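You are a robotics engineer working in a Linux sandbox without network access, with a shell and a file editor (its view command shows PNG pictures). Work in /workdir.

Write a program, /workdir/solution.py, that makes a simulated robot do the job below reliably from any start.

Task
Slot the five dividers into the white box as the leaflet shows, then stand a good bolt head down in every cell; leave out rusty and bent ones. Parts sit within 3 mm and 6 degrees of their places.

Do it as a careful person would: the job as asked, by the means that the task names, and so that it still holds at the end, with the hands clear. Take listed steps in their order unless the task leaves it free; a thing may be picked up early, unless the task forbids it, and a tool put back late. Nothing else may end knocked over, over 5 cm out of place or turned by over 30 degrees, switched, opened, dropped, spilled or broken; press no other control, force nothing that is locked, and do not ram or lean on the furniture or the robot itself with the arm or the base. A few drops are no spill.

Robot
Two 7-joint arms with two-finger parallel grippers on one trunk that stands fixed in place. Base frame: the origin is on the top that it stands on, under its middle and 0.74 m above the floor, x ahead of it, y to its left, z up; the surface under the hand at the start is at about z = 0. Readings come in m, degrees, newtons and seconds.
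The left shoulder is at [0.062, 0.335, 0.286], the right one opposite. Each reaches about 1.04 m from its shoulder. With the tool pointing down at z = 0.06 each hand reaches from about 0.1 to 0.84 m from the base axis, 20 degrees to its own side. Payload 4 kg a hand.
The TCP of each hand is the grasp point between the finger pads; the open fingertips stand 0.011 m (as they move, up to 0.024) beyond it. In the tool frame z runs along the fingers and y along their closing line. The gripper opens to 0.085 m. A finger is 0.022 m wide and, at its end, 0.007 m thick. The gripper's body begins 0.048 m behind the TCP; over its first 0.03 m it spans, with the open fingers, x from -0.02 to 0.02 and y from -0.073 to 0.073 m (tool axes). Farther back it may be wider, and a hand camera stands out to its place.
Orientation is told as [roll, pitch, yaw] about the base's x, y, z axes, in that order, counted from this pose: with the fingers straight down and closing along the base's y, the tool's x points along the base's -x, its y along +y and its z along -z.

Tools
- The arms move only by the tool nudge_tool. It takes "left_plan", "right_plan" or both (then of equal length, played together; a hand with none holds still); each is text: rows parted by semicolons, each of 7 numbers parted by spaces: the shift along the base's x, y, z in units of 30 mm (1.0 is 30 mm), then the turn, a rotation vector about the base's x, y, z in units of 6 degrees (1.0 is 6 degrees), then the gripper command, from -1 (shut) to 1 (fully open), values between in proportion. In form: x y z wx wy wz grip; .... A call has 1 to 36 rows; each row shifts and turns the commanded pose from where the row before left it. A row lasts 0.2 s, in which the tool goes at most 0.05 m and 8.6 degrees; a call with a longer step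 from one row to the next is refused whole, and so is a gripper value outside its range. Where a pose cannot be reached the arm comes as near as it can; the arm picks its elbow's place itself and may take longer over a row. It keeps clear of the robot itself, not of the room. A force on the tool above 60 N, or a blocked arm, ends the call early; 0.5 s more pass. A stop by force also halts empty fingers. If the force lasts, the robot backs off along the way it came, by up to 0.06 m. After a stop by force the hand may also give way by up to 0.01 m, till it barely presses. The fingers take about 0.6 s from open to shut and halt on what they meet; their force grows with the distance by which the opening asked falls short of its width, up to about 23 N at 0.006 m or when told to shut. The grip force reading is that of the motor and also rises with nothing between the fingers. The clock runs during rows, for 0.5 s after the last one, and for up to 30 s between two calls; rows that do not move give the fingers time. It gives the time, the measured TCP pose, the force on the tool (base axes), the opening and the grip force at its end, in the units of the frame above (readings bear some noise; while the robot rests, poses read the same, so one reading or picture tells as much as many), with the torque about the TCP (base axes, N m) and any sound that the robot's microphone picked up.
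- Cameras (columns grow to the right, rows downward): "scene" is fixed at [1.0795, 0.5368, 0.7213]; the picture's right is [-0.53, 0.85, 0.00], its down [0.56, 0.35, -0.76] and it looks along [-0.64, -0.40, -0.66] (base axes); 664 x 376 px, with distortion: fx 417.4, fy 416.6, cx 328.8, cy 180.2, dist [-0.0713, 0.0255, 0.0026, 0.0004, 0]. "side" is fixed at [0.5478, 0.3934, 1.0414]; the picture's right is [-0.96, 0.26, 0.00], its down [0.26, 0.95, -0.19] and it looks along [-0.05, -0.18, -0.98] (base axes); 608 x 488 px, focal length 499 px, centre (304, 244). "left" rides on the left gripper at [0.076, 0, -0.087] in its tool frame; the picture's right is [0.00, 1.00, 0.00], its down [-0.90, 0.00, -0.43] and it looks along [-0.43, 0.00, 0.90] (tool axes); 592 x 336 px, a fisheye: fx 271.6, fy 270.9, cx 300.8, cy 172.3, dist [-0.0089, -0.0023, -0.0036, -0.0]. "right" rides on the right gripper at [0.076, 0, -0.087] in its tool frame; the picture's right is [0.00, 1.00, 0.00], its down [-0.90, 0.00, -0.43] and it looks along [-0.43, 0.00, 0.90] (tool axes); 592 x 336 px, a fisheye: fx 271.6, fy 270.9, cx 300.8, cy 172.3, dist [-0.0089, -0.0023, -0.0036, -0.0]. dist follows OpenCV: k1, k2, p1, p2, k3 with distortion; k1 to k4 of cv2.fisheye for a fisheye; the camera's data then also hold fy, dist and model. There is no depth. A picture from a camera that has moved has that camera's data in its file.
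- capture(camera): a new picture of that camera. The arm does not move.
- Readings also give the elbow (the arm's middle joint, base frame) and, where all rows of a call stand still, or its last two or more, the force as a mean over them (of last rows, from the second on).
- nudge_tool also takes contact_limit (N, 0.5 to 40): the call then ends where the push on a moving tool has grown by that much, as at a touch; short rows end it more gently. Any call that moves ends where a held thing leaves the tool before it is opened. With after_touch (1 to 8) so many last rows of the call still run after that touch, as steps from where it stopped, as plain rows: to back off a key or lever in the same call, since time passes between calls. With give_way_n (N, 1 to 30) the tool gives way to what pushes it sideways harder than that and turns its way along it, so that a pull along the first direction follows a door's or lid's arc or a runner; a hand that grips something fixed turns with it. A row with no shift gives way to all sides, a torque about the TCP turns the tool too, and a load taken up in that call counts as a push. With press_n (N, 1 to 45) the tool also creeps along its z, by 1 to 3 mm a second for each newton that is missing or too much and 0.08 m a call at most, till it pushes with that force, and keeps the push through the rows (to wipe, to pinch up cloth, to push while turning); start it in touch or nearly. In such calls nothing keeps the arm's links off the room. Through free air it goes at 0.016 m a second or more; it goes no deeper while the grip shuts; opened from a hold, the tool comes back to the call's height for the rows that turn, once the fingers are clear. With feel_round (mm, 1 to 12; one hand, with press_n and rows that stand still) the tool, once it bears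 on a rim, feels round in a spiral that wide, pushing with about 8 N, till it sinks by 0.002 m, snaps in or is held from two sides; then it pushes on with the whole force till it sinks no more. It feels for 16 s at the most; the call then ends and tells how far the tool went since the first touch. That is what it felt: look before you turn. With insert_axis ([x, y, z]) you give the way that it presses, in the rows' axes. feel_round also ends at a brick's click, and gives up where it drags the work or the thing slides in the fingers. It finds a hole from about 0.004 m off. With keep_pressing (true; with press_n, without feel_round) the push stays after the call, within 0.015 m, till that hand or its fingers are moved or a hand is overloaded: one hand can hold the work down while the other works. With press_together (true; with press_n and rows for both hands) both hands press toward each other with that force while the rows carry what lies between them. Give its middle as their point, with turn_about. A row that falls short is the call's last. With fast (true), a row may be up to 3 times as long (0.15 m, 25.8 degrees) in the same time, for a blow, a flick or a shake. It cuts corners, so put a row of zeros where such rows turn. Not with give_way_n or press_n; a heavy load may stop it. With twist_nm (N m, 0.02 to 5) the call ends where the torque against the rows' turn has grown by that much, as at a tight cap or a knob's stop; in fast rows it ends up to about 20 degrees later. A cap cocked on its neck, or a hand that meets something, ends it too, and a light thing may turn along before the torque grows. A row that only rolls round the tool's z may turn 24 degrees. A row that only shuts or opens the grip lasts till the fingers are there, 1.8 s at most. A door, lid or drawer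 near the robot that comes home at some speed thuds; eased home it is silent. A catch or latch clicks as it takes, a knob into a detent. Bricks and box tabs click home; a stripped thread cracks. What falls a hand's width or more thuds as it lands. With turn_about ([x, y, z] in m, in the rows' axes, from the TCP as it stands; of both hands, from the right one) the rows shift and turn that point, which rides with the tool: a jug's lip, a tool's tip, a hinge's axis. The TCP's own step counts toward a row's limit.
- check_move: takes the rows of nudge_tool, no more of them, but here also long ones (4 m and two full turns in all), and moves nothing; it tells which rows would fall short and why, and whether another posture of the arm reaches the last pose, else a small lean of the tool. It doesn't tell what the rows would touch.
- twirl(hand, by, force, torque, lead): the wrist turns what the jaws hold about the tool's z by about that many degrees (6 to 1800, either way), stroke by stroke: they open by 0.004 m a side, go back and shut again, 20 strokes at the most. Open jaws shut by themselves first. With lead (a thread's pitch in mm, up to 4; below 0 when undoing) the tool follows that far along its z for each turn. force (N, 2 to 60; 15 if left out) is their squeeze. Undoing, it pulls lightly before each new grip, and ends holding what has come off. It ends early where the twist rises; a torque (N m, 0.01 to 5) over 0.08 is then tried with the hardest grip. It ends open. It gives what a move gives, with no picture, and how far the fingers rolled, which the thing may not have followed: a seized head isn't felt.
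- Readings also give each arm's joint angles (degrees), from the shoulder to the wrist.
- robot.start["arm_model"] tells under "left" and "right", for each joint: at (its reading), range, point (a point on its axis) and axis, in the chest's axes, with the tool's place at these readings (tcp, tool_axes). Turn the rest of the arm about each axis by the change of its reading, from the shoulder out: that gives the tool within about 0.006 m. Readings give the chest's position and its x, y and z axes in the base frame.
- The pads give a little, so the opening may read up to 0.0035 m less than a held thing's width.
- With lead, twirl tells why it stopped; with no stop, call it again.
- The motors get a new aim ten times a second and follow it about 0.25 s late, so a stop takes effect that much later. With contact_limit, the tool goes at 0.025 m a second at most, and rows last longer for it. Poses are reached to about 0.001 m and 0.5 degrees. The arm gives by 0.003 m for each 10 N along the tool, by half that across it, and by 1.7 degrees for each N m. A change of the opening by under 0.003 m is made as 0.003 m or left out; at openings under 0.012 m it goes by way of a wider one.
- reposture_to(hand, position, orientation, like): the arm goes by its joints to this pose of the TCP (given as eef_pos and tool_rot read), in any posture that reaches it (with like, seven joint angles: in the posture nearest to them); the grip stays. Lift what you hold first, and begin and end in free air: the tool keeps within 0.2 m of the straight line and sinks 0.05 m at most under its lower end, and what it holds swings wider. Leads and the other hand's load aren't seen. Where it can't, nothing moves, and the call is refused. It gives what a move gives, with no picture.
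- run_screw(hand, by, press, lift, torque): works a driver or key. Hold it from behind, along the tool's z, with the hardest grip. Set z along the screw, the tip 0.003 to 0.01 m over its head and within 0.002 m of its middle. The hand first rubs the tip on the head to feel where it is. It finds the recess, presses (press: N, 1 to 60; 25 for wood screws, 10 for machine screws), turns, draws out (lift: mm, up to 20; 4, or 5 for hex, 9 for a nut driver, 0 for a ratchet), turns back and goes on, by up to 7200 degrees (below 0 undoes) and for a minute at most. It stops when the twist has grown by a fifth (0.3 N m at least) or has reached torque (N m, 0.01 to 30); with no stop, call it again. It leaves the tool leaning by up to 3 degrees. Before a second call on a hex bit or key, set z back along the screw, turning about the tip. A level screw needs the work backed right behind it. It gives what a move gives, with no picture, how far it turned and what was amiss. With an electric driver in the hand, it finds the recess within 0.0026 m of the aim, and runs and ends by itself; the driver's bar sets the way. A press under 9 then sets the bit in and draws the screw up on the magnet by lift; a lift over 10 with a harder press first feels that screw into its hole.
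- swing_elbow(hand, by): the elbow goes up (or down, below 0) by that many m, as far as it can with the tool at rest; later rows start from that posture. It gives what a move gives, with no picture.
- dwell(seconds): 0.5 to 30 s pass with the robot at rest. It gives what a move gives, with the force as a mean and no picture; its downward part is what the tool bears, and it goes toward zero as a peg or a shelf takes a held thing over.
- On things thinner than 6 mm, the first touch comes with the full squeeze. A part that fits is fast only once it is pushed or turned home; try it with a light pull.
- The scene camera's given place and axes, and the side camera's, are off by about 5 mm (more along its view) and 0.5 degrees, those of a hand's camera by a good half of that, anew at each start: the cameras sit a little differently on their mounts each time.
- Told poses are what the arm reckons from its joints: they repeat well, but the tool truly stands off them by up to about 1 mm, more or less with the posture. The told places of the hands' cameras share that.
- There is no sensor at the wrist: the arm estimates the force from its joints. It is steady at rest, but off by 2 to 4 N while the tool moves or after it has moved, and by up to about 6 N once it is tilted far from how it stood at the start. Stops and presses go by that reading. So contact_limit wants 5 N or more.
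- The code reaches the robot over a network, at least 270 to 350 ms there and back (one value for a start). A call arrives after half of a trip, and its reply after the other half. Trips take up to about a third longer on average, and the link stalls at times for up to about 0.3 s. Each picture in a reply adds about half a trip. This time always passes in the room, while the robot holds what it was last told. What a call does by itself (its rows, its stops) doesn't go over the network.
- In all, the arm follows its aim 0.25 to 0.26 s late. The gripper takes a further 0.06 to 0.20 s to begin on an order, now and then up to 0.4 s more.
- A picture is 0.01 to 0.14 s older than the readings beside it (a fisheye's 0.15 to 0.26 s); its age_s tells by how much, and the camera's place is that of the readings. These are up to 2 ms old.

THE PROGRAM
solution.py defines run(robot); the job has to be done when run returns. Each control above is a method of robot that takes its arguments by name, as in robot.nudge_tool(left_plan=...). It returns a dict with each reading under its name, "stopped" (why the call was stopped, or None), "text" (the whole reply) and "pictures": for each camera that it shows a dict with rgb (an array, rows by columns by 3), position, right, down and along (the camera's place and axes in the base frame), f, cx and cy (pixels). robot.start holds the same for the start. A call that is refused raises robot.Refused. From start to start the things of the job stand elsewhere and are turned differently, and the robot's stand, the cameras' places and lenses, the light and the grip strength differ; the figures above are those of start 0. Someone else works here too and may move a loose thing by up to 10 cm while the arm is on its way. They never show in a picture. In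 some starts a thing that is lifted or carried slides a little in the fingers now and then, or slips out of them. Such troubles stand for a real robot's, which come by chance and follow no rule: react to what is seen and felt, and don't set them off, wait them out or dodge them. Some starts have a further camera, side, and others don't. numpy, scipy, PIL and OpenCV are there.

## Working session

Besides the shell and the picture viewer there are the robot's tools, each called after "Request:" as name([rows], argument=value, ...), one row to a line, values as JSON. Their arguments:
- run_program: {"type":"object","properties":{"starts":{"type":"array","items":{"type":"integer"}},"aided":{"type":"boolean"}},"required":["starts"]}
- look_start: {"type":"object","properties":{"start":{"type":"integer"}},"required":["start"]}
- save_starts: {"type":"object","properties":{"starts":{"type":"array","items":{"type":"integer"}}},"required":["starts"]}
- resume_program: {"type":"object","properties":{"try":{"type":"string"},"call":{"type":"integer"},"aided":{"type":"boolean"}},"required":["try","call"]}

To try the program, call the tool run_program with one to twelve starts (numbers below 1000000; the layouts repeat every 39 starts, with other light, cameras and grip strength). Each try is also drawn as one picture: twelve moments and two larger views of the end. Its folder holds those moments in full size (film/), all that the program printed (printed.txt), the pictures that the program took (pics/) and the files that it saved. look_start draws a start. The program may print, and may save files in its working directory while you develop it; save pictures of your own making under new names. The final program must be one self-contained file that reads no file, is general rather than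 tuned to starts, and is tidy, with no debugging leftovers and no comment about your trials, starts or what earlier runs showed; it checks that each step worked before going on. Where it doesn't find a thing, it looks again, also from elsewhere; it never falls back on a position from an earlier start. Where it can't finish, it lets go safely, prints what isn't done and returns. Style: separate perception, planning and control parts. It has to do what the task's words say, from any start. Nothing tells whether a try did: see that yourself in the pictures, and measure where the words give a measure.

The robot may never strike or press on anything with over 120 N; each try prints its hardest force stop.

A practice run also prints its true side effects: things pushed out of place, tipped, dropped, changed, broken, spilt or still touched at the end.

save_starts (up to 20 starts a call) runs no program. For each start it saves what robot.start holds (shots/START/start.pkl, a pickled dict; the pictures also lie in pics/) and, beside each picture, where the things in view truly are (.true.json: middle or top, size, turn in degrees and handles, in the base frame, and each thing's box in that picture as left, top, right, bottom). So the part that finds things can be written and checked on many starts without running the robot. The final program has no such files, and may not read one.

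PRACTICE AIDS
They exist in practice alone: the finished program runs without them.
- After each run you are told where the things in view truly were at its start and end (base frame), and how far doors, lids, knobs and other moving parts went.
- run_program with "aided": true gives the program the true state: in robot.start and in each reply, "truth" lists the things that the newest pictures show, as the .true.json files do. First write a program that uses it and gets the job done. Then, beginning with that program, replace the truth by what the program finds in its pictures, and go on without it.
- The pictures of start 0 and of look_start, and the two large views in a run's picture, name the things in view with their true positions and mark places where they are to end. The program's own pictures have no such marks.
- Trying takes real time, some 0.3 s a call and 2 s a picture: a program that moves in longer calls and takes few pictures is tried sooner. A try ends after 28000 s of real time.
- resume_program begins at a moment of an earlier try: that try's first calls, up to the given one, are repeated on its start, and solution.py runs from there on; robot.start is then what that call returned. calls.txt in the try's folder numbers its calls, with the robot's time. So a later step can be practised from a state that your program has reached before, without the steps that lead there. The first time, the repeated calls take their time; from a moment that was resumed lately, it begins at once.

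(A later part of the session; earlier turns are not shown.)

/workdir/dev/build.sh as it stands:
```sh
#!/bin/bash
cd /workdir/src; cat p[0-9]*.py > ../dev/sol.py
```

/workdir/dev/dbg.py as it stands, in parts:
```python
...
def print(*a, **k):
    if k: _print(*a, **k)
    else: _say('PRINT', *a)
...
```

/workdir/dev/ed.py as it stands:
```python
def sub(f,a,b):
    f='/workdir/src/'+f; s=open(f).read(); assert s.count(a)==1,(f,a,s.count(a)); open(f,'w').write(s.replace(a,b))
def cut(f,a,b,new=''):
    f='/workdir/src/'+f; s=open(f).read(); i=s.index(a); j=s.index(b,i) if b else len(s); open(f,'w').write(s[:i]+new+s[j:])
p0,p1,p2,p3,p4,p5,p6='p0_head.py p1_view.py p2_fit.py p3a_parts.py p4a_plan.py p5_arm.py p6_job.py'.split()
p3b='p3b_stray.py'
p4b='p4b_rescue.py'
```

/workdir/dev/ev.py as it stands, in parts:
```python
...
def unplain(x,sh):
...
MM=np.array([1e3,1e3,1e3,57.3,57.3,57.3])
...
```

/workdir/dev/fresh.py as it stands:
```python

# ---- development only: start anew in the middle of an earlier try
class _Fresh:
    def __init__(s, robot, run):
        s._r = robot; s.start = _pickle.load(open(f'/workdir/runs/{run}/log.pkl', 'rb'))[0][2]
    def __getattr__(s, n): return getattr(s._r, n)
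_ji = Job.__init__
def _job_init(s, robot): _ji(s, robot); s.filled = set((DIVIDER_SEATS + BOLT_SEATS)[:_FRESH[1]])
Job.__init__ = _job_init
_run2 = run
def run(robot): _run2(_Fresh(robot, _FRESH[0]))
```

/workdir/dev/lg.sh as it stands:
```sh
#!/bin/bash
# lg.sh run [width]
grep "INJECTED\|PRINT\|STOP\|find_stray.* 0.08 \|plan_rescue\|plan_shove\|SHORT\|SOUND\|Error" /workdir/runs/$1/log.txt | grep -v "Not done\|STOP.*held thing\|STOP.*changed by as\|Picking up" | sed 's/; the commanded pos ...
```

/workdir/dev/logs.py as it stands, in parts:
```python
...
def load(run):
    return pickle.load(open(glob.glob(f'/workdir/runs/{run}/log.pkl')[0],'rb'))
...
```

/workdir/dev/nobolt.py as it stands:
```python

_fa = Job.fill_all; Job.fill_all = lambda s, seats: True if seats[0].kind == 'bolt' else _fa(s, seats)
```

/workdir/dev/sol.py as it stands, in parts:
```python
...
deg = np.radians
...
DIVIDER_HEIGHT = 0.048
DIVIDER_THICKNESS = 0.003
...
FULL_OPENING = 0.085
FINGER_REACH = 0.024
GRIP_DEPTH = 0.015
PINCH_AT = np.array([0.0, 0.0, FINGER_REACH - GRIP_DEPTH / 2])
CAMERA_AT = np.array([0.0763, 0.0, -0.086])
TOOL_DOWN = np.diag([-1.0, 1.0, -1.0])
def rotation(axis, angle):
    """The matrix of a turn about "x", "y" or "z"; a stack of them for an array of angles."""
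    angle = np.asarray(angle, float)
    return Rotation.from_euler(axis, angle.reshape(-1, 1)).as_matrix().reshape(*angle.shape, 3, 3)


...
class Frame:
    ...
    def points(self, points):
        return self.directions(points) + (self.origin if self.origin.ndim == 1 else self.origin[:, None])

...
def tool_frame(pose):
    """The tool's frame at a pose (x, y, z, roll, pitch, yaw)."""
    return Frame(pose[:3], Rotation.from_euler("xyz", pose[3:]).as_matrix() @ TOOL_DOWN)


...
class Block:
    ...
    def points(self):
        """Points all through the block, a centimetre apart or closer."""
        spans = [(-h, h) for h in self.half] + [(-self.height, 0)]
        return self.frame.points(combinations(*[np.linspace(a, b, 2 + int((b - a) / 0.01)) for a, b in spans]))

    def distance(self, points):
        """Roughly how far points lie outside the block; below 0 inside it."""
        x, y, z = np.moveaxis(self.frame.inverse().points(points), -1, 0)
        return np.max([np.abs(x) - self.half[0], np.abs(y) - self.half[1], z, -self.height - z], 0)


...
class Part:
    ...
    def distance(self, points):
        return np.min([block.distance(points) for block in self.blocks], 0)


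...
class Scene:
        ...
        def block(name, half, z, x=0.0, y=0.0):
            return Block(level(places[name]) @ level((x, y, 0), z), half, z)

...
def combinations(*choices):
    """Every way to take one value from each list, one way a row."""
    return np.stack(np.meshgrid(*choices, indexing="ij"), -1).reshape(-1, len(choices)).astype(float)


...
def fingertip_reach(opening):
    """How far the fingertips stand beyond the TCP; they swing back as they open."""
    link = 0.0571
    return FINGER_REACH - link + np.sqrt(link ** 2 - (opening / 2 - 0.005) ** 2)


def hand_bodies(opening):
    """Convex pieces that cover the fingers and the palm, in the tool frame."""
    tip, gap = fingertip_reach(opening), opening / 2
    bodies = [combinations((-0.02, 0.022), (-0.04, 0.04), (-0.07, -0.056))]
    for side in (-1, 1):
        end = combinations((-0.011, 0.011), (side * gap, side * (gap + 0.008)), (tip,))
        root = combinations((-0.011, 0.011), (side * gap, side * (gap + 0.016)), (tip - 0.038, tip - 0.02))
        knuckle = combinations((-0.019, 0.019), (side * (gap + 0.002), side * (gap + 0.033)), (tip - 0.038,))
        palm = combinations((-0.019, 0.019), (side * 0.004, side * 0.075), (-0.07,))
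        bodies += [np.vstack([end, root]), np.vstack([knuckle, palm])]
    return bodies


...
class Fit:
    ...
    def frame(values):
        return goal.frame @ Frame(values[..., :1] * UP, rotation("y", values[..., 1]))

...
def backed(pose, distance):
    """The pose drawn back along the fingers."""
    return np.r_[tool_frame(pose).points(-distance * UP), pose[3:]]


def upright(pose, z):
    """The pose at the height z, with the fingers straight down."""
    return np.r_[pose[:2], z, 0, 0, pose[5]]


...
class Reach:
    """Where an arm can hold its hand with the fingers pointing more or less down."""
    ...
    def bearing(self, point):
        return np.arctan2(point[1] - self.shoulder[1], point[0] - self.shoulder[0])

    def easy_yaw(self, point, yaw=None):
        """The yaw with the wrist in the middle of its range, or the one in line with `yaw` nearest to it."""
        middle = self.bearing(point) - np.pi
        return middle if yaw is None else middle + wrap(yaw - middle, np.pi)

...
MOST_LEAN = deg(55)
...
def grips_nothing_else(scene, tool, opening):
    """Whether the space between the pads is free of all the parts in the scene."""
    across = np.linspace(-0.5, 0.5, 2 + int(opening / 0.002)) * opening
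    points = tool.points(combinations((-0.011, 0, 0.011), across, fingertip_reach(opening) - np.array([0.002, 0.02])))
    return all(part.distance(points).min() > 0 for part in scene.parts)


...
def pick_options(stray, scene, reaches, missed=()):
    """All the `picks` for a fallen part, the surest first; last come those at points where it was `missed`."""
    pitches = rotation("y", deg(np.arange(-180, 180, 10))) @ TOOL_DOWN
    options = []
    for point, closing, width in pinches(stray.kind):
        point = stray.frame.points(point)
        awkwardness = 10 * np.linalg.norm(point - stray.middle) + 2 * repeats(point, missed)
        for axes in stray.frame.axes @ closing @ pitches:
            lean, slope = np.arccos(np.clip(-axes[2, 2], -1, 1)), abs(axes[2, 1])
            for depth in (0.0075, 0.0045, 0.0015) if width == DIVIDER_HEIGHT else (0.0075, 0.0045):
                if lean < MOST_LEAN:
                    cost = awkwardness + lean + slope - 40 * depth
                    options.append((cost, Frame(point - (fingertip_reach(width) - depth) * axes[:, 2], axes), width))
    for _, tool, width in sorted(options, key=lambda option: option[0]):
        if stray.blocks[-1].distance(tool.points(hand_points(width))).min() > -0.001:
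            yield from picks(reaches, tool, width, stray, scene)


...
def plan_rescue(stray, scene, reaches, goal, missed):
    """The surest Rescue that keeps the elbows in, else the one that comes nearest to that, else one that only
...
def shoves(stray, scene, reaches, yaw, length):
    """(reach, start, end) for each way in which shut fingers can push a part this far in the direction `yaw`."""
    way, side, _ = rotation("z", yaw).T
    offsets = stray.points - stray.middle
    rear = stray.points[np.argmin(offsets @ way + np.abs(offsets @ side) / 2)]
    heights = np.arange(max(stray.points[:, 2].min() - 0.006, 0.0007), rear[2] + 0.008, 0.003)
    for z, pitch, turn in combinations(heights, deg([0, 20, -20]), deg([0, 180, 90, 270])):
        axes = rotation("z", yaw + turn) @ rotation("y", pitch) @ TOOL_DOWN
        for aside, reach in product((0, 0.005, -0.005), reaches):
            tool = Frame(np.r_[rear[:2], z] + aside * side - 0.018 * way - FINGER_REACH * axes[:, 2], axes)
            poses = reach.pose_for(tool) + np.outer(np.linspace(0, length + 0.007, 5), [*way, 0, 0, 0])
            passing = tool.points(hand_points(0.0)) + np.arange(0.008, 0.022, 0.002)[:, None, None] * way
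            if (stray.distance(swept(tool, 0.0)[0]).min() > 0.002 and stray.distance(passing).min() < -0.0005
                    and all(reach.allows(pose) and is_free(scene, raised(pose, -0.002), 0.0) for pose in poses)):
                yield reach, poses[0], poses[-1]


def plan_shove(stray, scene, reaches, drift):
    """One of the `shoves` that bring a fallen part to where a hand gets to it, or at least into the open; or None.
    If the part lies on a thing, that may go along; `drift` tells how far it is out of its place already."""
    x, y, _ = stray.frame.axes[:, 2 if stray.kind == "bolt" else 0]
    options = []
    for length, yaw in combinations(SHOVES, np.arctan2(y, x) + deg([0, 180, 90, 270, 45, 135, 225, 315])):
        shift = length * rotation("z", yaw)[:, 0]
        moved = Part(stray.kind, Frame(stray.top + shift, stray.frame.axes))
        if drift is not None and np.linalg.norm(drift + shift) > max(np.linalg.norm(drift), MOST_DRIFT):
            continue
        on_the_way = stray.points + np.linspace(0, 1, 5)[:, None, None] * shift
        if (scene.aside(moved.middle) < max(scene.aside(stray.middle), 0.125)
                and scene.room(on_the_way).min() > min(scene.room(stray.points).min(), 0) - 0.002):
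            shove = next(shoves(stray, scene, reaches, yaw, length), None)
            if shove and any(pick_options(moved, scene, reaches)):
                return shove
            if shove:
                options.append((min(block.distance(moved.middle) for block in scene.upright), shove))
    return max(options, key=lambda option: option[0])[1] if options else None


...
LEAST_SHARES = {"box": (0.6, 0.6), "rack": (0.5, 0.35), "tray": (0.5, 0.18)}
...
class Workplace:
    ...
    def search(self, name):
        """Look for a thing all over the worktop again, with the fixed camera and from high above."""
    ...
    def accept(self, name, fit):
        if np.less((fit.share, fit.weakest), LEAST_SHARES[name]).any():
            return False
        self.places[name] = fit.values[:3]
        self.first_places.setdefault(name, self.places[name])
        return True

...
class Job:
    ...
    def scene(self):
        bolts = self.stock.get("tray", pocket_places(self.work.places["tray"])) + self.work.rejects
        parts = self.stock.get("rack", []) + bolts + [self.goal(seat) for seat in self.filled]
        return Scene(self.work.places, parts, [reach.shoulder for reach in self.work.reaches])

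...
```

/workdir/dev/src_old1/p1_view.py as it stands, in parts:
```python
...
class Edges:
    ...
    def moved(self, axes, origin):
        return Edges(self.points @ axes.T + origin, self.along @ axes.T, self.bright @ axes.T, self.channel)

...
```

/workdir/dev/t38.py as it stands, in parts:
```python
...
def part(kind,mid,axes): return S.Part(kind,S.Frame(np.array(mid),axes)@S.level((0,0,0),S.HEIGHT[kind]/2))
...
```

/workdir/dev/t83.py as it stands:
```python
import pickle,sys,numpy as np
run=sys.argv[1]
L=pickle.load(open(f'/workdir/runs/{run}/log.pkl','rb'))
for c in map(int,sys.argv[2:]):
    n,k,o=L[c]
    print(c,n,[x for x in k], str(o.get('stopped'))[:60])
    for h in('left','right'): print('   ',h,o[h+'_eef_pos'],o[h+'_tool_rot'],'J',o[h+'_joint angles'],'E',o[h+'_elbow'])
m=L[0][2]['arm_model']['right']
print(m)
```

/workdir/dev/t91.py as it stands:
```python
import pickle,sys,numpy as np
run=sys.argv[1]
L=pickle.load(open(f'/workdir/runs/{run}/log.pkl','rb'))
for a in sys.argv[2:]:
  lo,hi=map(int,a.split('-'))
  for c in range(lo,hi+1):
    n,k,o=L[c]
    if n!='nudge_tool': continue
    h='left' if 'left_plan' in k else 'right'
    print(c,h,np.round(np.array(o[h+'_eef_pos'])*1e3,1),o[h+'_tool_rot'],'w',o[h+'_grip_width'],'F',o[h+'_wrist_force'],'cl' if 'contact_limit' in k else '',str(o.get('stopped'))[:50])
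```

```bash
cd /workdir/dev; grep "accept rack" ../runs/026_start105/log.txt | head -26 | cut -c1-100 | awk '{printf "%s %s %s %s %s %s | ", $1,$4,$5,$6,$8,$9} NR%3==0{print ""}'; echo; python - <<'E'
from ed import *
sub(p6,'''        if np.less((fit.share, fit.weakest), LEAST_SHARES[name]).any():
            return False
''','''        """Take a fit as a thing's place if it is good; one side may be hidden if it only confirms the place."""
        confirms = np.linalg.norm(fit.values[:2] - self.places[name][:2]) < 0.0015
        if np.less((fit.share, fit.weakest * (1.5 if confirms else 1)), LEAST_SHARES[name]).any():
            return False
''')
sub(p4b,'''            for depth in (0.0075, 0.0045, 0.0015) if width == DIVIDER_HEIGHT else (0.0075, 0.0045):
                if lean < MOST_LEAN:
''','''            depths = [0.0075, 0.0045]
            if width == DIVIDER_HEIGHT:
                slant = abs(axes[:, 0] @ stray.frame.axes[:, 1])
                depths.append(DIVIDER_THICKNESS / 2 - PAD_HALF * slant * (slant < 0.4))
            for depth in depths:
                if lean < MOST_LEAN:
''')
sub(p4b,"combinations((-0.011, 0, 0.011), across, fingertip_reach(opening) - np.array([0.002, 0.02])))","combinations((-PAD_HALF, 0, PAD_HALF), across, along))")
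sub(p4b,"    points = tool.points(combinations((-PAD_HALF","    along = fingertip_reach(opening) - np.array([0.002, 0.02])\n    points = tool.points(combinations((-PAD_HALF")
sub(p0,"FINGER_REACH = 0.024\n","FINGER_REACH = 0.024\nPAD_HALF = 0.011\n")
sub(p1,"end = combinations((-0.011, 0.011),","end = combinations((-PAD_HALF, PAD_HALF),")
sub(p1,"root = combinations((-0.011, 0.011), (side * gap, side * (gap + 0.016)), (tip - 0.038, tip - 0.02))","root = combinations((-PAD_HALF, PAD_HALF), (side * gap, side * (gap + 0.016)), (tip - 0.038, tip - 0.02))")
sub(p4b,'''    heights = np.arange(max(stray.points[:, 2].min() - 0.006, 0.0007), rear[2] + 0.008, 0.003)
    for z, pitch, turn in combinations(heights, deg([0, 20, -20]), deg([0, 180, 90, 270])):
        axes = rotation("z", yaw + turn) @ rotation("y", pitch) @ TOOL_DOWN
''','''    heights = np.arange(max(stray.points[:, 2].min() - 0.006, 0.0007), rear[2] + 0.008, 0.003)
    for z, pitch, turn in combinations(heights, deg([0, 20, -20, 35, -35]), deg([0, 180, 90, 270])):
        axes = rotation("z", yaw + turn) @ rotation("y", pitch) @ TOOL_DOWN
        z += PAD_HALF * abs(np.sin(pitch))
''')
sub(p4b,'''def plan_shove(stray''','''def openness(part, scene, reaches):
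    """How far a part lies from all upright things, less a charge for lying out of the arms' reach."""
    margin = max(reach.margin(np.r_[part.middle, 0, 0, reach.easy_yaw(part.middle)]) for reach in reaches)
    return min(block.distance(part.middle) for block in scene.upright) + 2 * min(margin, 0)


def plan_shove(stray''')
sub(p4b,"options.append((min(block.distance(moved.middle) for block in scene.upright), shove))","options.append((openness(moved, scene, reaches), shove))")
E
./build.sh; python lint.py | head -1; cat > t98.py <<'E'
import pickle,glob,sys,time,numpy as np
from ev import *
C=[]
for f in sorted(glob.glob('/workdir/runs/0[12]*/ev.pkl')):
    r=f.split('/')[-2]
    if r[:3] not in('016','018','019','023','024','025','026'): continue
    seen=[]; E=pickle.load(open(f,'rb')); last=None
    for n,i,a,o in E:
        if n=='plan_rescue': last=a
        if n=='plan_shove' and all(np.linalg.norm(a[0][2]-q)>0.01 for q in seen): seen.append(a[0][2]); C.append((r,i,a,o,last))
for r,i,a,o,pr in C[int(sys.argv[1])::2]:
    a=unplain(a,{}); pr=unplain(pr,{}); t=time.time()
    p=S.plan_rescue(*pr[:4],[]); s=None if p else S.plan_shove(*a)
    d=lambda s: None if s is None else (np.round((s[2]-s[1])[:2]*1e3).tolist(),round(float(np.degrees(np.abs(s[1][3:5]).max()))))
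    print(r,i,a[0].kind,np.round(a[0].middle*1e3).tolist(),'old',d(o),'new',('PICK',np.round(p.pick*MM).tolist(),bool(p.grasp)) if p else d(s),'%.0fs'%(time.time()-t),flush=True)
E
(OMP_NUM_THREADS=1 python t98.py 0 > /tmp/f0 & OMP_NUM_THREADS=1 python t98.py 1 > /tmp/f1; wait); cat /tmp/f0 /tmp/f1 | sort | sed 's/\.0//g'
```

```text
[17] True [0.7556, 0.1753, [0.61 0.84] | [56] False [0.7557, 0.1749, [0.33 0.8 | [65] False [0.7556, 0.1747, [0.34 0.75] | 
[74] True [0.7556, 0.1747, [0.37 0.73] | [86] False [0.7556, 0.1749, [0.34 0.73] | [95] False [0.7557, 0.175, [0.33 0.72] | 
[104] False [0.7556, 0.175, [0.32 0.7 | [116] False [0.7555, 0.1749, [0.32 0.71] | [125] True [0.7556, 0.1747, [0.36 0.71] | 
[137] False [0.7555, 0.1748, [0.32 0.76] | [146] False [0.7556, 0.1749, [0.32 0.8 | [155] False [0.7558, 0.175, [0.33 0.74] | 
[167] False [0.7558, 0.1752, [0.34 0.72] | [176] True [0.7554, 0.1746, [0.36 0.72] | [188] False [0.7556, 0.1749, [0.33 0.78] | 
[197] False [0.7555, 0.1752, [0.32 0.79] | [206] False [0.7557, 0.1747, [0.32 0.78] | [218] False [0.7556, 0.175, [0.33 0.78] | 
[227] False [0.7556, 0.1749, [0.32 0.79] | [236] False [0.7555, 0.1749, [0.33 0.76] | [248] True [0.7555, 0.1751, [0.35 0.77] | 
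[260] False [0.7554, 0.1747, [0.33 0.77] | [269] False [0.7557, 0.1747, [0.31 0.73] | [278] False [0.7555, 0.175, [0.32 0.71] | 
[290] False [0.7555, 0.1749, [0.33 0.72] | [299] False [0.7554, 0.1747, [0.34 0.73] | 
lines 2221 long [] trailing []
016_start0 659 bolt [245, 183, 30] old ([-34, 10], 20) new ([-34, 10], 20) 13s
016_start0 873 bolt [91, 284, 32] old None new None 22s
016_start0 881 bolt [20, 305, 35] old None new None 21s
016_start8 1241 bolt [16, 307, 33] old None new None 17s
016_start8 1264 bolt [96, 288, 33] old None new None 21s
016_start8 1344 bolt [83, 282, 32] old None new None 16s
016_start8 1424 bolt [-4, 319, 36] old None new None 12s
016_start8 1432 bolt [74, 285, 36] old None new None 13s
016_start8 1681 bolt [77, 288, 37] old None new None 11s
016_start8 1773 bolt [64, 284, 37] old None new None 18s
018_start42 1089 short [350, 25, 23] old ([0, 35], 0) new ([0, 35], 0) 7s
018_start42 216 short [708, 195, 26] old ([-34, -7], 20) new ([-34, -7], 20) 2s
018_start42 412 short [640, 271, 8] old ([66, 12], 0) new ([66, 12], 0) 5s
018_start42 477 short [685, 292, 2] old ([-34, -7], 0) new ([-34, -7], 0) 1s
018_start42 622 short [537, 319, 4] old ([33, -11], 0) new ([-60, -31], 0) 5s
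018_start42 679 short [325, 46, 19] old ([67, 0], 0) new ([35, 0], 20) 3s
018_start42 737 short [327, 45, 21] old ([35, 1], 0) new ([35, 1], 20) 5s
018_start42 913 short [295, 46, 21] old ([67, -0], 0) new ([67, -0], 0) 11s
018_start47 381 bolt [355, 205, 29] old ([-31, -16], 0) new ([-31, -16], 0) 14s
018_start50 143 short [605, -64, 38] old ([-27, 23], 0) new ('PICK', [575, -23, 56, 36, 16, -209], True) 1s
023_start52 134 short [728, 222, 38] old ([35, -3], 20) new ('PICK', [680, 239, 56, 39, 16, -173], True) 1s
025_start105 165 long [742, 79, 14] old ([22, -27], 0) new ([-27, -22], 35) 7s
025_start107 391 short [628, 187, 7] old ([5, 67], 0) new ([-5, -67], 0) 7s
025_start107 697 short [639, 246, 5] old ([1, 35], 0) new ([1, 35], 0) 3s
025_start108 969 short [620, -115, 9] old ([13, -66], 0) new ([13, -66], 0) 6s
025_start109 369 short [755, 207, 33] old ([-34, 9], 20) new ([-34, 9], 20) 1s
026_start105 353 long [747, 65, 9] old ([-25, -24], 20) new ([-35, 1], 35) 6s
026_start105 409 long [745, 55, 2] old ([35, -4], 0) new ([-67, 7], 20) 3s
026_start105 467 long [773, 51, 2] old None new ([-67, 7], 35) 3s
026_start107 380 short [629, 184, 2] old ([-4, 67], 0) new ([-2, 35], 0) 5s
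026_start107 495 short [642, 240, 2] old ([2, 35], 0) new ('PICK', [644, 285, 22, 0, 10, -273], True) 1s
026_start109 364 short [793, 309, 2] old ([32, -13], 0) new ('PICK', [817, 299, 23, -0, 20, -202], True) 0s
026_start109 421 short [815, 300, 2] old None new ('PICK', [839, 290, 23, 0, 20, -201], True) 0s
```

```bash
cd /workdir/dev; python t91.py 026_start109 368-372 | cut -c1-100; python t91.py 026_start105 45-49 | cut -c1-100; sed -i 's/s.filled = set((DIVIDER_SEATS + BOLT_SEATS)\[:_FRESH\[1\]\])/s.filled = {(DIVIDER_SEATS + BOLT_SEATS)[k] for k in _FRESH[1]}/' fresh.py; grep "====" ../runs/026_start105/log.txt | cut -c1-140; cat sol.py dbg.py nobolt.py fresh.py > ../solution.py; echo "_FRESH = ('026_start109', (0, 1, 2, 4))" >> ../solution.py; rm -rf src_old14; cp -r ../src src_old14
```

```text
368 left [763.1 323.1  23.9] [0.1, -0.2, 68.0] w 0.0 F [-0.5, -1.9, -0.3] cl None
369 left [758.  322.9 123.2] [0.0, -0.2, 68.0] w 0.0 F [0.7, -1.4, -1.4]  None
370 left [384.  396.5 379.2] [-0.1, 0.0, -169.0] w 0.0 F [-0.9, -0.8, -2.7]  None
372 left [524.3 169.3 378.7] [0.3, -0.1, 160.6] w 0.0 F [-0.5, -0.4, -1.3]  None
45 left [711.6 118.6 153.5] [0.3, 9.2, 175.8] w 0.0 F [1.5, 0.5, 1.5]  None
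46 left [695.7 120.1 252.8] [0.3, 9.3, 175.8] w 0.0 F [1.6, -0.3, 1.9]  None
47 left [375.5 393.6 379.8] [0.3, 0.2, -169.4] w 0.0 F [-0.5, 0.6, 0.5]  None
48 left [523.4 169.2 379.6] [0.0, 0.1, 160.6] w 0.0 F [1.1, 1.1, 0.7]  None
49 left [523.8 151.4 136. ] [0.1, -0.1, 89.8] w 0.0 F [0.4, 0.3, 0.2]  None
[17]   plan_transfer ====== left [0.525, 0.186, 0.062] pitch 5 [0.751, 0.139, 0.06]
[37]   plan_transfer ====== left [0.524, 0.153, 0.062] pitch 10 [0.748, 0.104, 0.06]
```

Request:
resume_program(try="026_start109", call=370)

```text
start 109: the program ran to its end; ended at 1696 s after 239 calls; force stops 0; side effects: none; picture: runs/027_start109/film.png
truly, at the start (base frame, m): short divider middle [0.755, 0.23, 0.036], turned 165.0 degrees; short divider middle [0.746, 0.195, 0.036], turned 165.0 degrees; short divider middle [0.736, 0.16, 0.036], turned 165.0 degrees; long divider middle [0.727, 0.126, 0.036], turned 165.0 degrees; long divider middle [0.717, 0.091, 0.036], turned 165.0 degrees; bright long bolt middle [0.372, 0.22, 0.046], turned 169.0 degrees; bright long bolt middle [0.28, 0.22, 0.046], turned 162.0 degrees; bright long bolt middle [0.234, 0.22, 0.046], turned 170.0 degrees; bright long bolt middle [0.188, 0.22, 0.046], turned -168.0 degrees; bright long bolt middle [0.372, 0.17, 0.046], turned 167.0 degrees; bright long bolt middle [0.326, 0.17, 0.046], turned -170.0 degrees; bright long bolt middle [0.28, 0.17, 0.046], turned 169.0 degrees; bright long bolt middle [0.188, 0.17, 0.046], turned -179.0 degrees; bright long bolt middle [0.372, 0.12, 0.046], turned -161.0 degrees; bright long bolt middle [0.326, 0.12, 0.046], turned 155.0 degrees; bright long bolt middle [0.234, 0.12, 0.046], turned 161.0 degrees
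truly, at the end (base frame, m): short divider middle [0.492, 0.169, 0.038], turned -90.0 degrees; short divider middle [0.558, 0.169, 0.038], turned 90.0 degrees; short divider middle [0.526, 0.169, 0.038], turned 90.0 degrees; long divider middle [0.525, 0.186, 0.038], turned -180.0 degrees; long divider middle [0.525, 0.153, 0.038], turned -180.0 degrees; bright long bolt middle [0.372, 0.22, 0.046], turned 169.0 degrees; bright long bolt middle [0.28, 0.22, 0.046], turned 162.0 degrees; bright long bolt middle [0.234, 0.22, 0.046], turned 170.0 degrees; bright long bolt middle [0.188, 0.22, 0.046], turned -168.0 degrees; bright long bolt middle [0.372, 0.17, 0.046], turned 167.0 degrees; bright long bolt middle [0.326, 0.17, 0.046], turned -170.0 degrees; bright long bolt middle [0.28, 0.17, 0.046], turned 169.0 degrees; bright long bolt middle [0.188, 0.17, 0.046], turned -179.0 degrees; bright long bolt middle [0.372, 0.12, 0.046], turned -161.0 degrees; bright long bolt middle [0.326, 0.12, 0.046], turned 155.0 degrees; bright long bolt middle [0.234, 0.12, 0.046], turned 161.0 degrees
```

```bash
cd /workdir/dev; ./lg.sh 027_start109 170 | grep -v "SHORT\|merit 0\.[01]"; grep "pinch\|hand_over\|feel\|find_seated" ../runs/027_start109/log.txt | cut -c1-140; cat sol.py dbg.py nobolt.py fresh.py > ../solution.py; echo "_FRESH = ('026_start105', (1,))" >> ../solution.py
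```

```text
[62] find_stray short 0.08 merit 0.51 [815. 300. 2.] tilt 90 
[62] plan_rescue left [ 838.37 290.07 23.12 -0. 20. -201.75] 0.048 grasp [[399, 209, 176, -44, -3, -78.0], [389, 144, 203, 42, -14, -60.0]]
[84] Trouble: the arm falls short of its aim
[139] find_stray short 0.08 merit 0.62 [787. 187. 26.] tilt 93 
[139] plan_rescue left [ 755.7 201.63 49.79 3.15 11.33 -201.72] 0.048 grasp [[424, 154, 193, -44, -3, -78.0], [375, 172, 193, 40, -20, -52.0]]
[149] Trouble: the arm falls short of its aim
[207] find_stray short 0.08 merit 0.52 [756. 139. 27.] tilt 90 
[207] plan_rescue left [ 783.14 127.06 38.91 0.19 19.34 -203.25] 0.048 grasp [[393, 208, 169, -44, -3, -78.0], [389, 144, 203, 42, -14, -60.0]]
[78]   feel [ 0.57  1.07 -0.78  0.1   0.    0.16] [-0.3, -1.1, 0.2] 0.06
[79]   pinch left 0.0481 [-0.3, -1.1, 0.2] [ 0.47  0.87 -1.08  0.1   0.    0.16]
[86]   feel [-0.32 -0.57 -0.38  0.2   0.    0.26] [-0.3, -0.4, 0.4] 0.0481
[143]   feel [ 0.1   0.03 -0.01  0.25  0.03  0.29] [-0.6, -0.3, 0.4] 0.0605
[144]   pinch left 0.0481 [-1.4, 0.2, 1.6] [-0.4   0.03 -0.51  0.05  0.23  0.29]
[152]   feel [-0.04  0.21  0.41  0.15  0.13  0.19] [0.1, -0.1, 0.6] 0.0481
[210]   feel [-0.96  0.46 -0.79 -0.11  0.14  0.27] [0.1, -0.1, 0.7] 0.0605
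[211]   pinch left 0.0481 [-0.3, -0.1, 0.0] [-0.46  0.76 -0.89  0.29 -0.06  0.37]
[216]   feel [ 0.23 -0.67 -0.04 -0.12  0.07  0.08] [0.7, 0.0, -1.7] 0.0345
[217]   pinch right 0.0028 [0.5, -0.7, -2.0] [ 0.33 -0.47  0.36 -0.12  0.07  0.08]
[222]   hand_over done 0.0028
[227]   feel [ 0.01 -0.62 -0.56  0.2  -0.3   0.07] [2.0, 1.8, 0.9] 0.0028
[231]   find_seated_divider [ 0.    0.    1.67 -0.    0.1  -0.  ]
[233]   find_seated_divider [0.   0.   0.23 0.   1.31 0.  ]
[235]   find_seated_divider [ 0.    0.    1.64 -0.    0.13 -0.  ]
[237]   find_seated_divider [0.   0.   0.94 0.   0.51 0.  ]
```

```bash
cd /workdir/dev; python t83.py 027_start109 81 82 83 146 147 148 214 | grep -v "^{" | cut -c1-170; grep "SHORT" ../runs/027_start109/log.txt | sed -n 1,12p | cut -c1-170; python - <<'E'
import pickle
L=pickle.load(open('/workdir/runs/027_start109/log.pkl','rb'))
for c in (82,147): print(c,L[c][2]['text'][:500].replace('\n',' | '))
E
```

```text
81 nudge_tool ['left_plan'] None
    left [0.3993, 0.2099, 0.177] [-44.1, -3.2, -78.4] J [18.9, 46.0, 22.1, 81.7, -24.1, 100.0, -91.5] E [0.3497, 0.237, 0.5761]
    right [0.3841, -0.3927, 0.38] [0.1, 0.2, 169.6] J [-13.8, 2.1, -2.9, 90.9, 0.2, 86.8, 0.5] E [0.0741, -0.339, 0.7059]
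82 nudge_tool ['right_plan'] None
    left [0.3992, 0.2101, 0.177] [-44.1, -3.1, -78.4] J [19.0, 45.9, 22.1, 81.8, -24.1, 99.9, -91.5] E [0.349, 0.237, 0.5768]
    right [0.3061, 0.1103, 0.3794] [-0.2, 0.0, -63.1] J [41.3, 31.9, -40.3, 56.5, 20.0, 97.8, 42.6] E [0.2291, -0.191, 0.6449]
83 nudge_tool ['right_plan'] None
    left [0.3992, 0.2101, 0.177] [-44.1, -3.1, -78.4] J [19.0, 45.9, 22.1, 81.8, -24.1, 99.9, -91.5] E [0.349, 0.237, 0.5768]
    right [0.3062, 0.1098, 0.3798] [-0.2, 0.1, -63.2] J [41.2, 31.8, -40.3, 56.6, 19.9, 97.6, 42.5] E [0.2289, -0.191, 0.6461]
146 nudge_tool ['left_plan'] None
    left [0.4251, 0.1537, 0.1931] [-43.7, -3.5, -78.0] J [20.0, 47.8, 16.4, 72.5, -26.3, 103.7, -101.0] E [0.356, 0.228, 0.5671]
    right [0.3846, -0.394, 0.38] [0.1, 0.0, 169.2] J [-14.0, 2.4, -2.9, 90.7, 0.3, 86.9, 0.3] E [0.075, -0.3389, 0.706]
147 nudge_tool ['right_plan'] None
    left [0.425, 0.1538, 0.1932] [-43.7, -3.5, -78.0] J [20.0, 47.7, 16.4, 72.5, -26.3, 103.7, -101.0] E [0.356, 0.228, 0.5671]
    right [0.3019, 0.0945, 0.3795] [0.1, 0.1, -66.6] J [38.2, 29.6, -42.5, 60.9, 19.6, 95.9, 38.8] E [0.2252, -0.2092, 0.654]
148 nudge_tool ['right_plan'] None
    left [0.425, 0.1537, 0.1932] [-43.7, -3.5, -78.0] J [20.0, 47.7, 16.4, 72.5, -26.3, 103.7, -101.0] E [0.356, 0.228, 0.5671]
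    right [0.3022, 0.094, 0.3797] [0.2, 0.2, -66.7] J [38.1, 29.5, -42.5, 61.0, 19.5, 95.8, 38.7] E [0.224, -0.21, 0.6541]
214 nudge_tool ['right_plan'] None
    left [0.3933, 0.2075, 0.1703] [-44.2, -3.4, -78.5] J [16.6, 45.4, 17.1, 83.2, -22.3, 97.4, -93.5] E [0.3501, 0.249, 0.5798]
    right [0.3727, 0.1392, 0.2211] [42.5, -14.3, -60.5] J [57.2, 31.2, -27.1, 104.2, 75.1, 55.0, -4.9] E [0.182, -0.1519, 0.6468]
[82] SHORT far as the arm can: row 18 (row 18: the arm would meet the other arm; short by 0.012 m and 3.0 degrees) right 
[83] SHORT s far as the arm can: row 1 (row 1: the arm would meet the other arm; short by 0.017 m and 0.0 degrees) right 
[147] SHORT far as the arm can: row 17 (row 17: the arm would meet the other arm; short by 0.01 m and 3.0 degrees) right j
[148] SHORT s far as the arm can: row 1 (row 1: the arm would meet the other arm; short by 0.017 m and 0.0 degrees) right 
[220] SHORT the arm can: row 2 (row 2: joint 6 at its end (1 is at the shoulder); short by 0.006 m and 0.0 degrees) right_
[221] SHORT the arm can: row 1 (row 1: joint 6 at its end (1 is at the shoulder); short by 0.005 m and 0.0 degrees) right_
82 clock: 1252.8 | left_eef_pos: [0.3992, 0.2101, 0.177] | left_tool_rot: [-44.1, -3.1, -78.4] | left_wrist_force: [-2.8, -1.3, -1.9] | left_moment: [-0.21, -0.26, -0.07] | left_grip_width: 0.0481 | left_finger_force: 43.0 | left_joint angles: [19.0, 45.9, 22.1, 81.8, -24.1, 99.9, -91.5] | left_elbow: [0.349, 0.237, 0.5768] | right_eef_pos: [0.3061, 0.1103, 0.3794] | right_tool_rot: [-0.2, 0.0, -63.1] | right_wrist_force: [0.7, -0.5, -0.4] | right_moment: [-0.04, 0.07, 0.06] | right_grip_width: 0.0345 | right_finger_force: 0.
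147 clock: 1447.8 | left_eef_pos: [0.425, 0.1538, 0.1932] | left_tool_rot: [-43.7, -3.5, -78.0] | left_wrist_force: [-2.1, 0.5, -1.2] | left_moment: [-0.3, -0.01, 0.06] | left_grip_width: 0.0481 | left_finger_force: 42.5 | left_joint angles: [20.0, 47.7, 16.4, 72.5, -26.3, 103.7, -101.0] | left_elbow: [0.356, 0.228, 0.5671] | right_eef_pos: [0.3019, 0.0945, 0.3795] | right_tool_rot: [0.1, 0.1, -66.6] | right_wrist_force: [0.9, 0.3, -1.1] | right_moment: [-0.19, 0.2, 0.01] | right_grip_width: 0.0345 | right_finger_force: 0.0 | ri
```

```bash
cd /workdir/dev; cat > t99.py <<'E'
import glob,re,ast,numpy as np
import sol as S
def joints(reach,pose):
    T=S.tool_frame(pose); w=T.points(-S.WRIST_TO_TCP*S.UP); d=w-reach.shoulder; span=np.linalg.norm(d)
    rise=np.arcsin(d[2]/span)+np.arccos(np.clip((S.UPPER_ARM**2+span**2-S.FOREARM**2)/(2*S.UPPER_ARM*span),-1,1))
    e=reach.shoulder+S.UPPER_ARM*(S.rotation('z',reach.bearing(w))@S.rotation('y',-rise))[:,0]
    return np.array([reach.shoulder,e,w])
def pts(J): return np.vstack([np.linspace(a,b,12) for a,b in zip(J,J[1:])])
R={'left':S.Reach(np.array([0.062,0.335,0.286])),'right':S.Reach(np.array([0.062,-0.335,0.286]))}
rows=[]
for f in sorted(glob.glob('/workdir/runs/0[12]*/log.txt')):
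    r=f.split('/')[-2]
    if r[:3]<'016': continue
    L=open(f).read().split('\n')
    for k,l in enumerate(L):
        m=re.search(r'plan_rescue (\w+) .* grasp (\[\[.*\]\])',l)
        if not m: continue
        g=R[m[1]]; t=R['left' if m[1]=='right' else 'right']; o,p=np.array(ast.literal_eval(m[2]))/np.array([1e3]*3+[57.3]*3)
        rest=[]
        for x in L[k+1:]:
            rest.append(x)
            if 'hand_over' in x or 'Trouble' in x or 'plan_rescue' in x: break
        s=' '.join(rest)
        if ' pinch ' not in s or 'left the fingers' in s or 'held thing' in s: continue
        far=S.backed(p,0.125); G=pts(joints(g,o))
        d=[np.linalg.norm(G[:,None]-pts(joints(t,q)),axis=2).min() for q in(S.upright(far,S.HIGH_Z),S.upright(far,S.SWING_Z),far,p)]
        wg,wt=joints(g,o)[2],joints(t,p)[2]; turn=np.degrees(np.arctan2(abs((wg-wt)[0]),abs((wg-wt)[1])))
        rows.append((d[0],r,l[:6],np.round(d,2),round(turn),o[:2].round(2),'done' if 'hand_over' in s else 'FAIL','other arm' in s))
for x in sorted(rows,key=lambda x:x[0])[:16]: print(*x[1:])
print(len(rows),[ (x[1],x[2],x[3][0]) for x in sorted(rows,key=lambda x:x[0])[16:] if x[7]])
E
python t99.py
```

```text
027_start109 [139]  [0.18 0.13 0.26 0.19] 78 [0.42 0.15] FAIL True
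018_start50 [664]  [0.2  0.2  0.21 0.21] 75 [0.23 0.2 ] done False
027_start109 [207]  [0.21 0.18 0.29 0.23] 67 [0.39 0.21] done False
027_start109 [62]   [0.21 0.18 0.29 0.23] 67 [0.4  0.21] FAIL True
025_start101 [1208] [0.32 0.25 0.39 0.33] 0 [0.65 0.11] done False
026_start107 [290]  [0.34 0.3  0.49 0.43] 28 [0.57 0.18] done False
016_start8 [401]  [0.35 0.34 0.56 0.47] 0 [0.38 0.18] done False
024_start113 [196]  [0.35 0.34 0.55 0.47] 0 [0.38 0.18] done False
016_start0 [582]  [0.35 0.34 0.55 0.47] 0 [0.38 0.18] done False
024_start120 [541]  [0.35 0.35 0.56 0.48] 0 [0.38 0.18] done False
016_start0 [489]  [0.35 0.35 0.56 0.48] 0 [0.38 0.18] done False
016_start0 [394]  [0.35 0.35 0.56 0.48] 0 [0.38 0.18] done False
016_start34 [195]  [0.35 0.35 0.56 0.48] 0 [0.38 0.18] done False
016_start32 [233]  [0.36 0.35 0.57 0.49] 0 [0.38 0.18] done False
016_start8 [1046] [0.36 0.35 0.58 0.49] 0 [0.38 0.18] done False
018_start47 [437]  [0.36 0.36 0.57 0.5 ] 0 [0.38 0.21] done False
80 []
```

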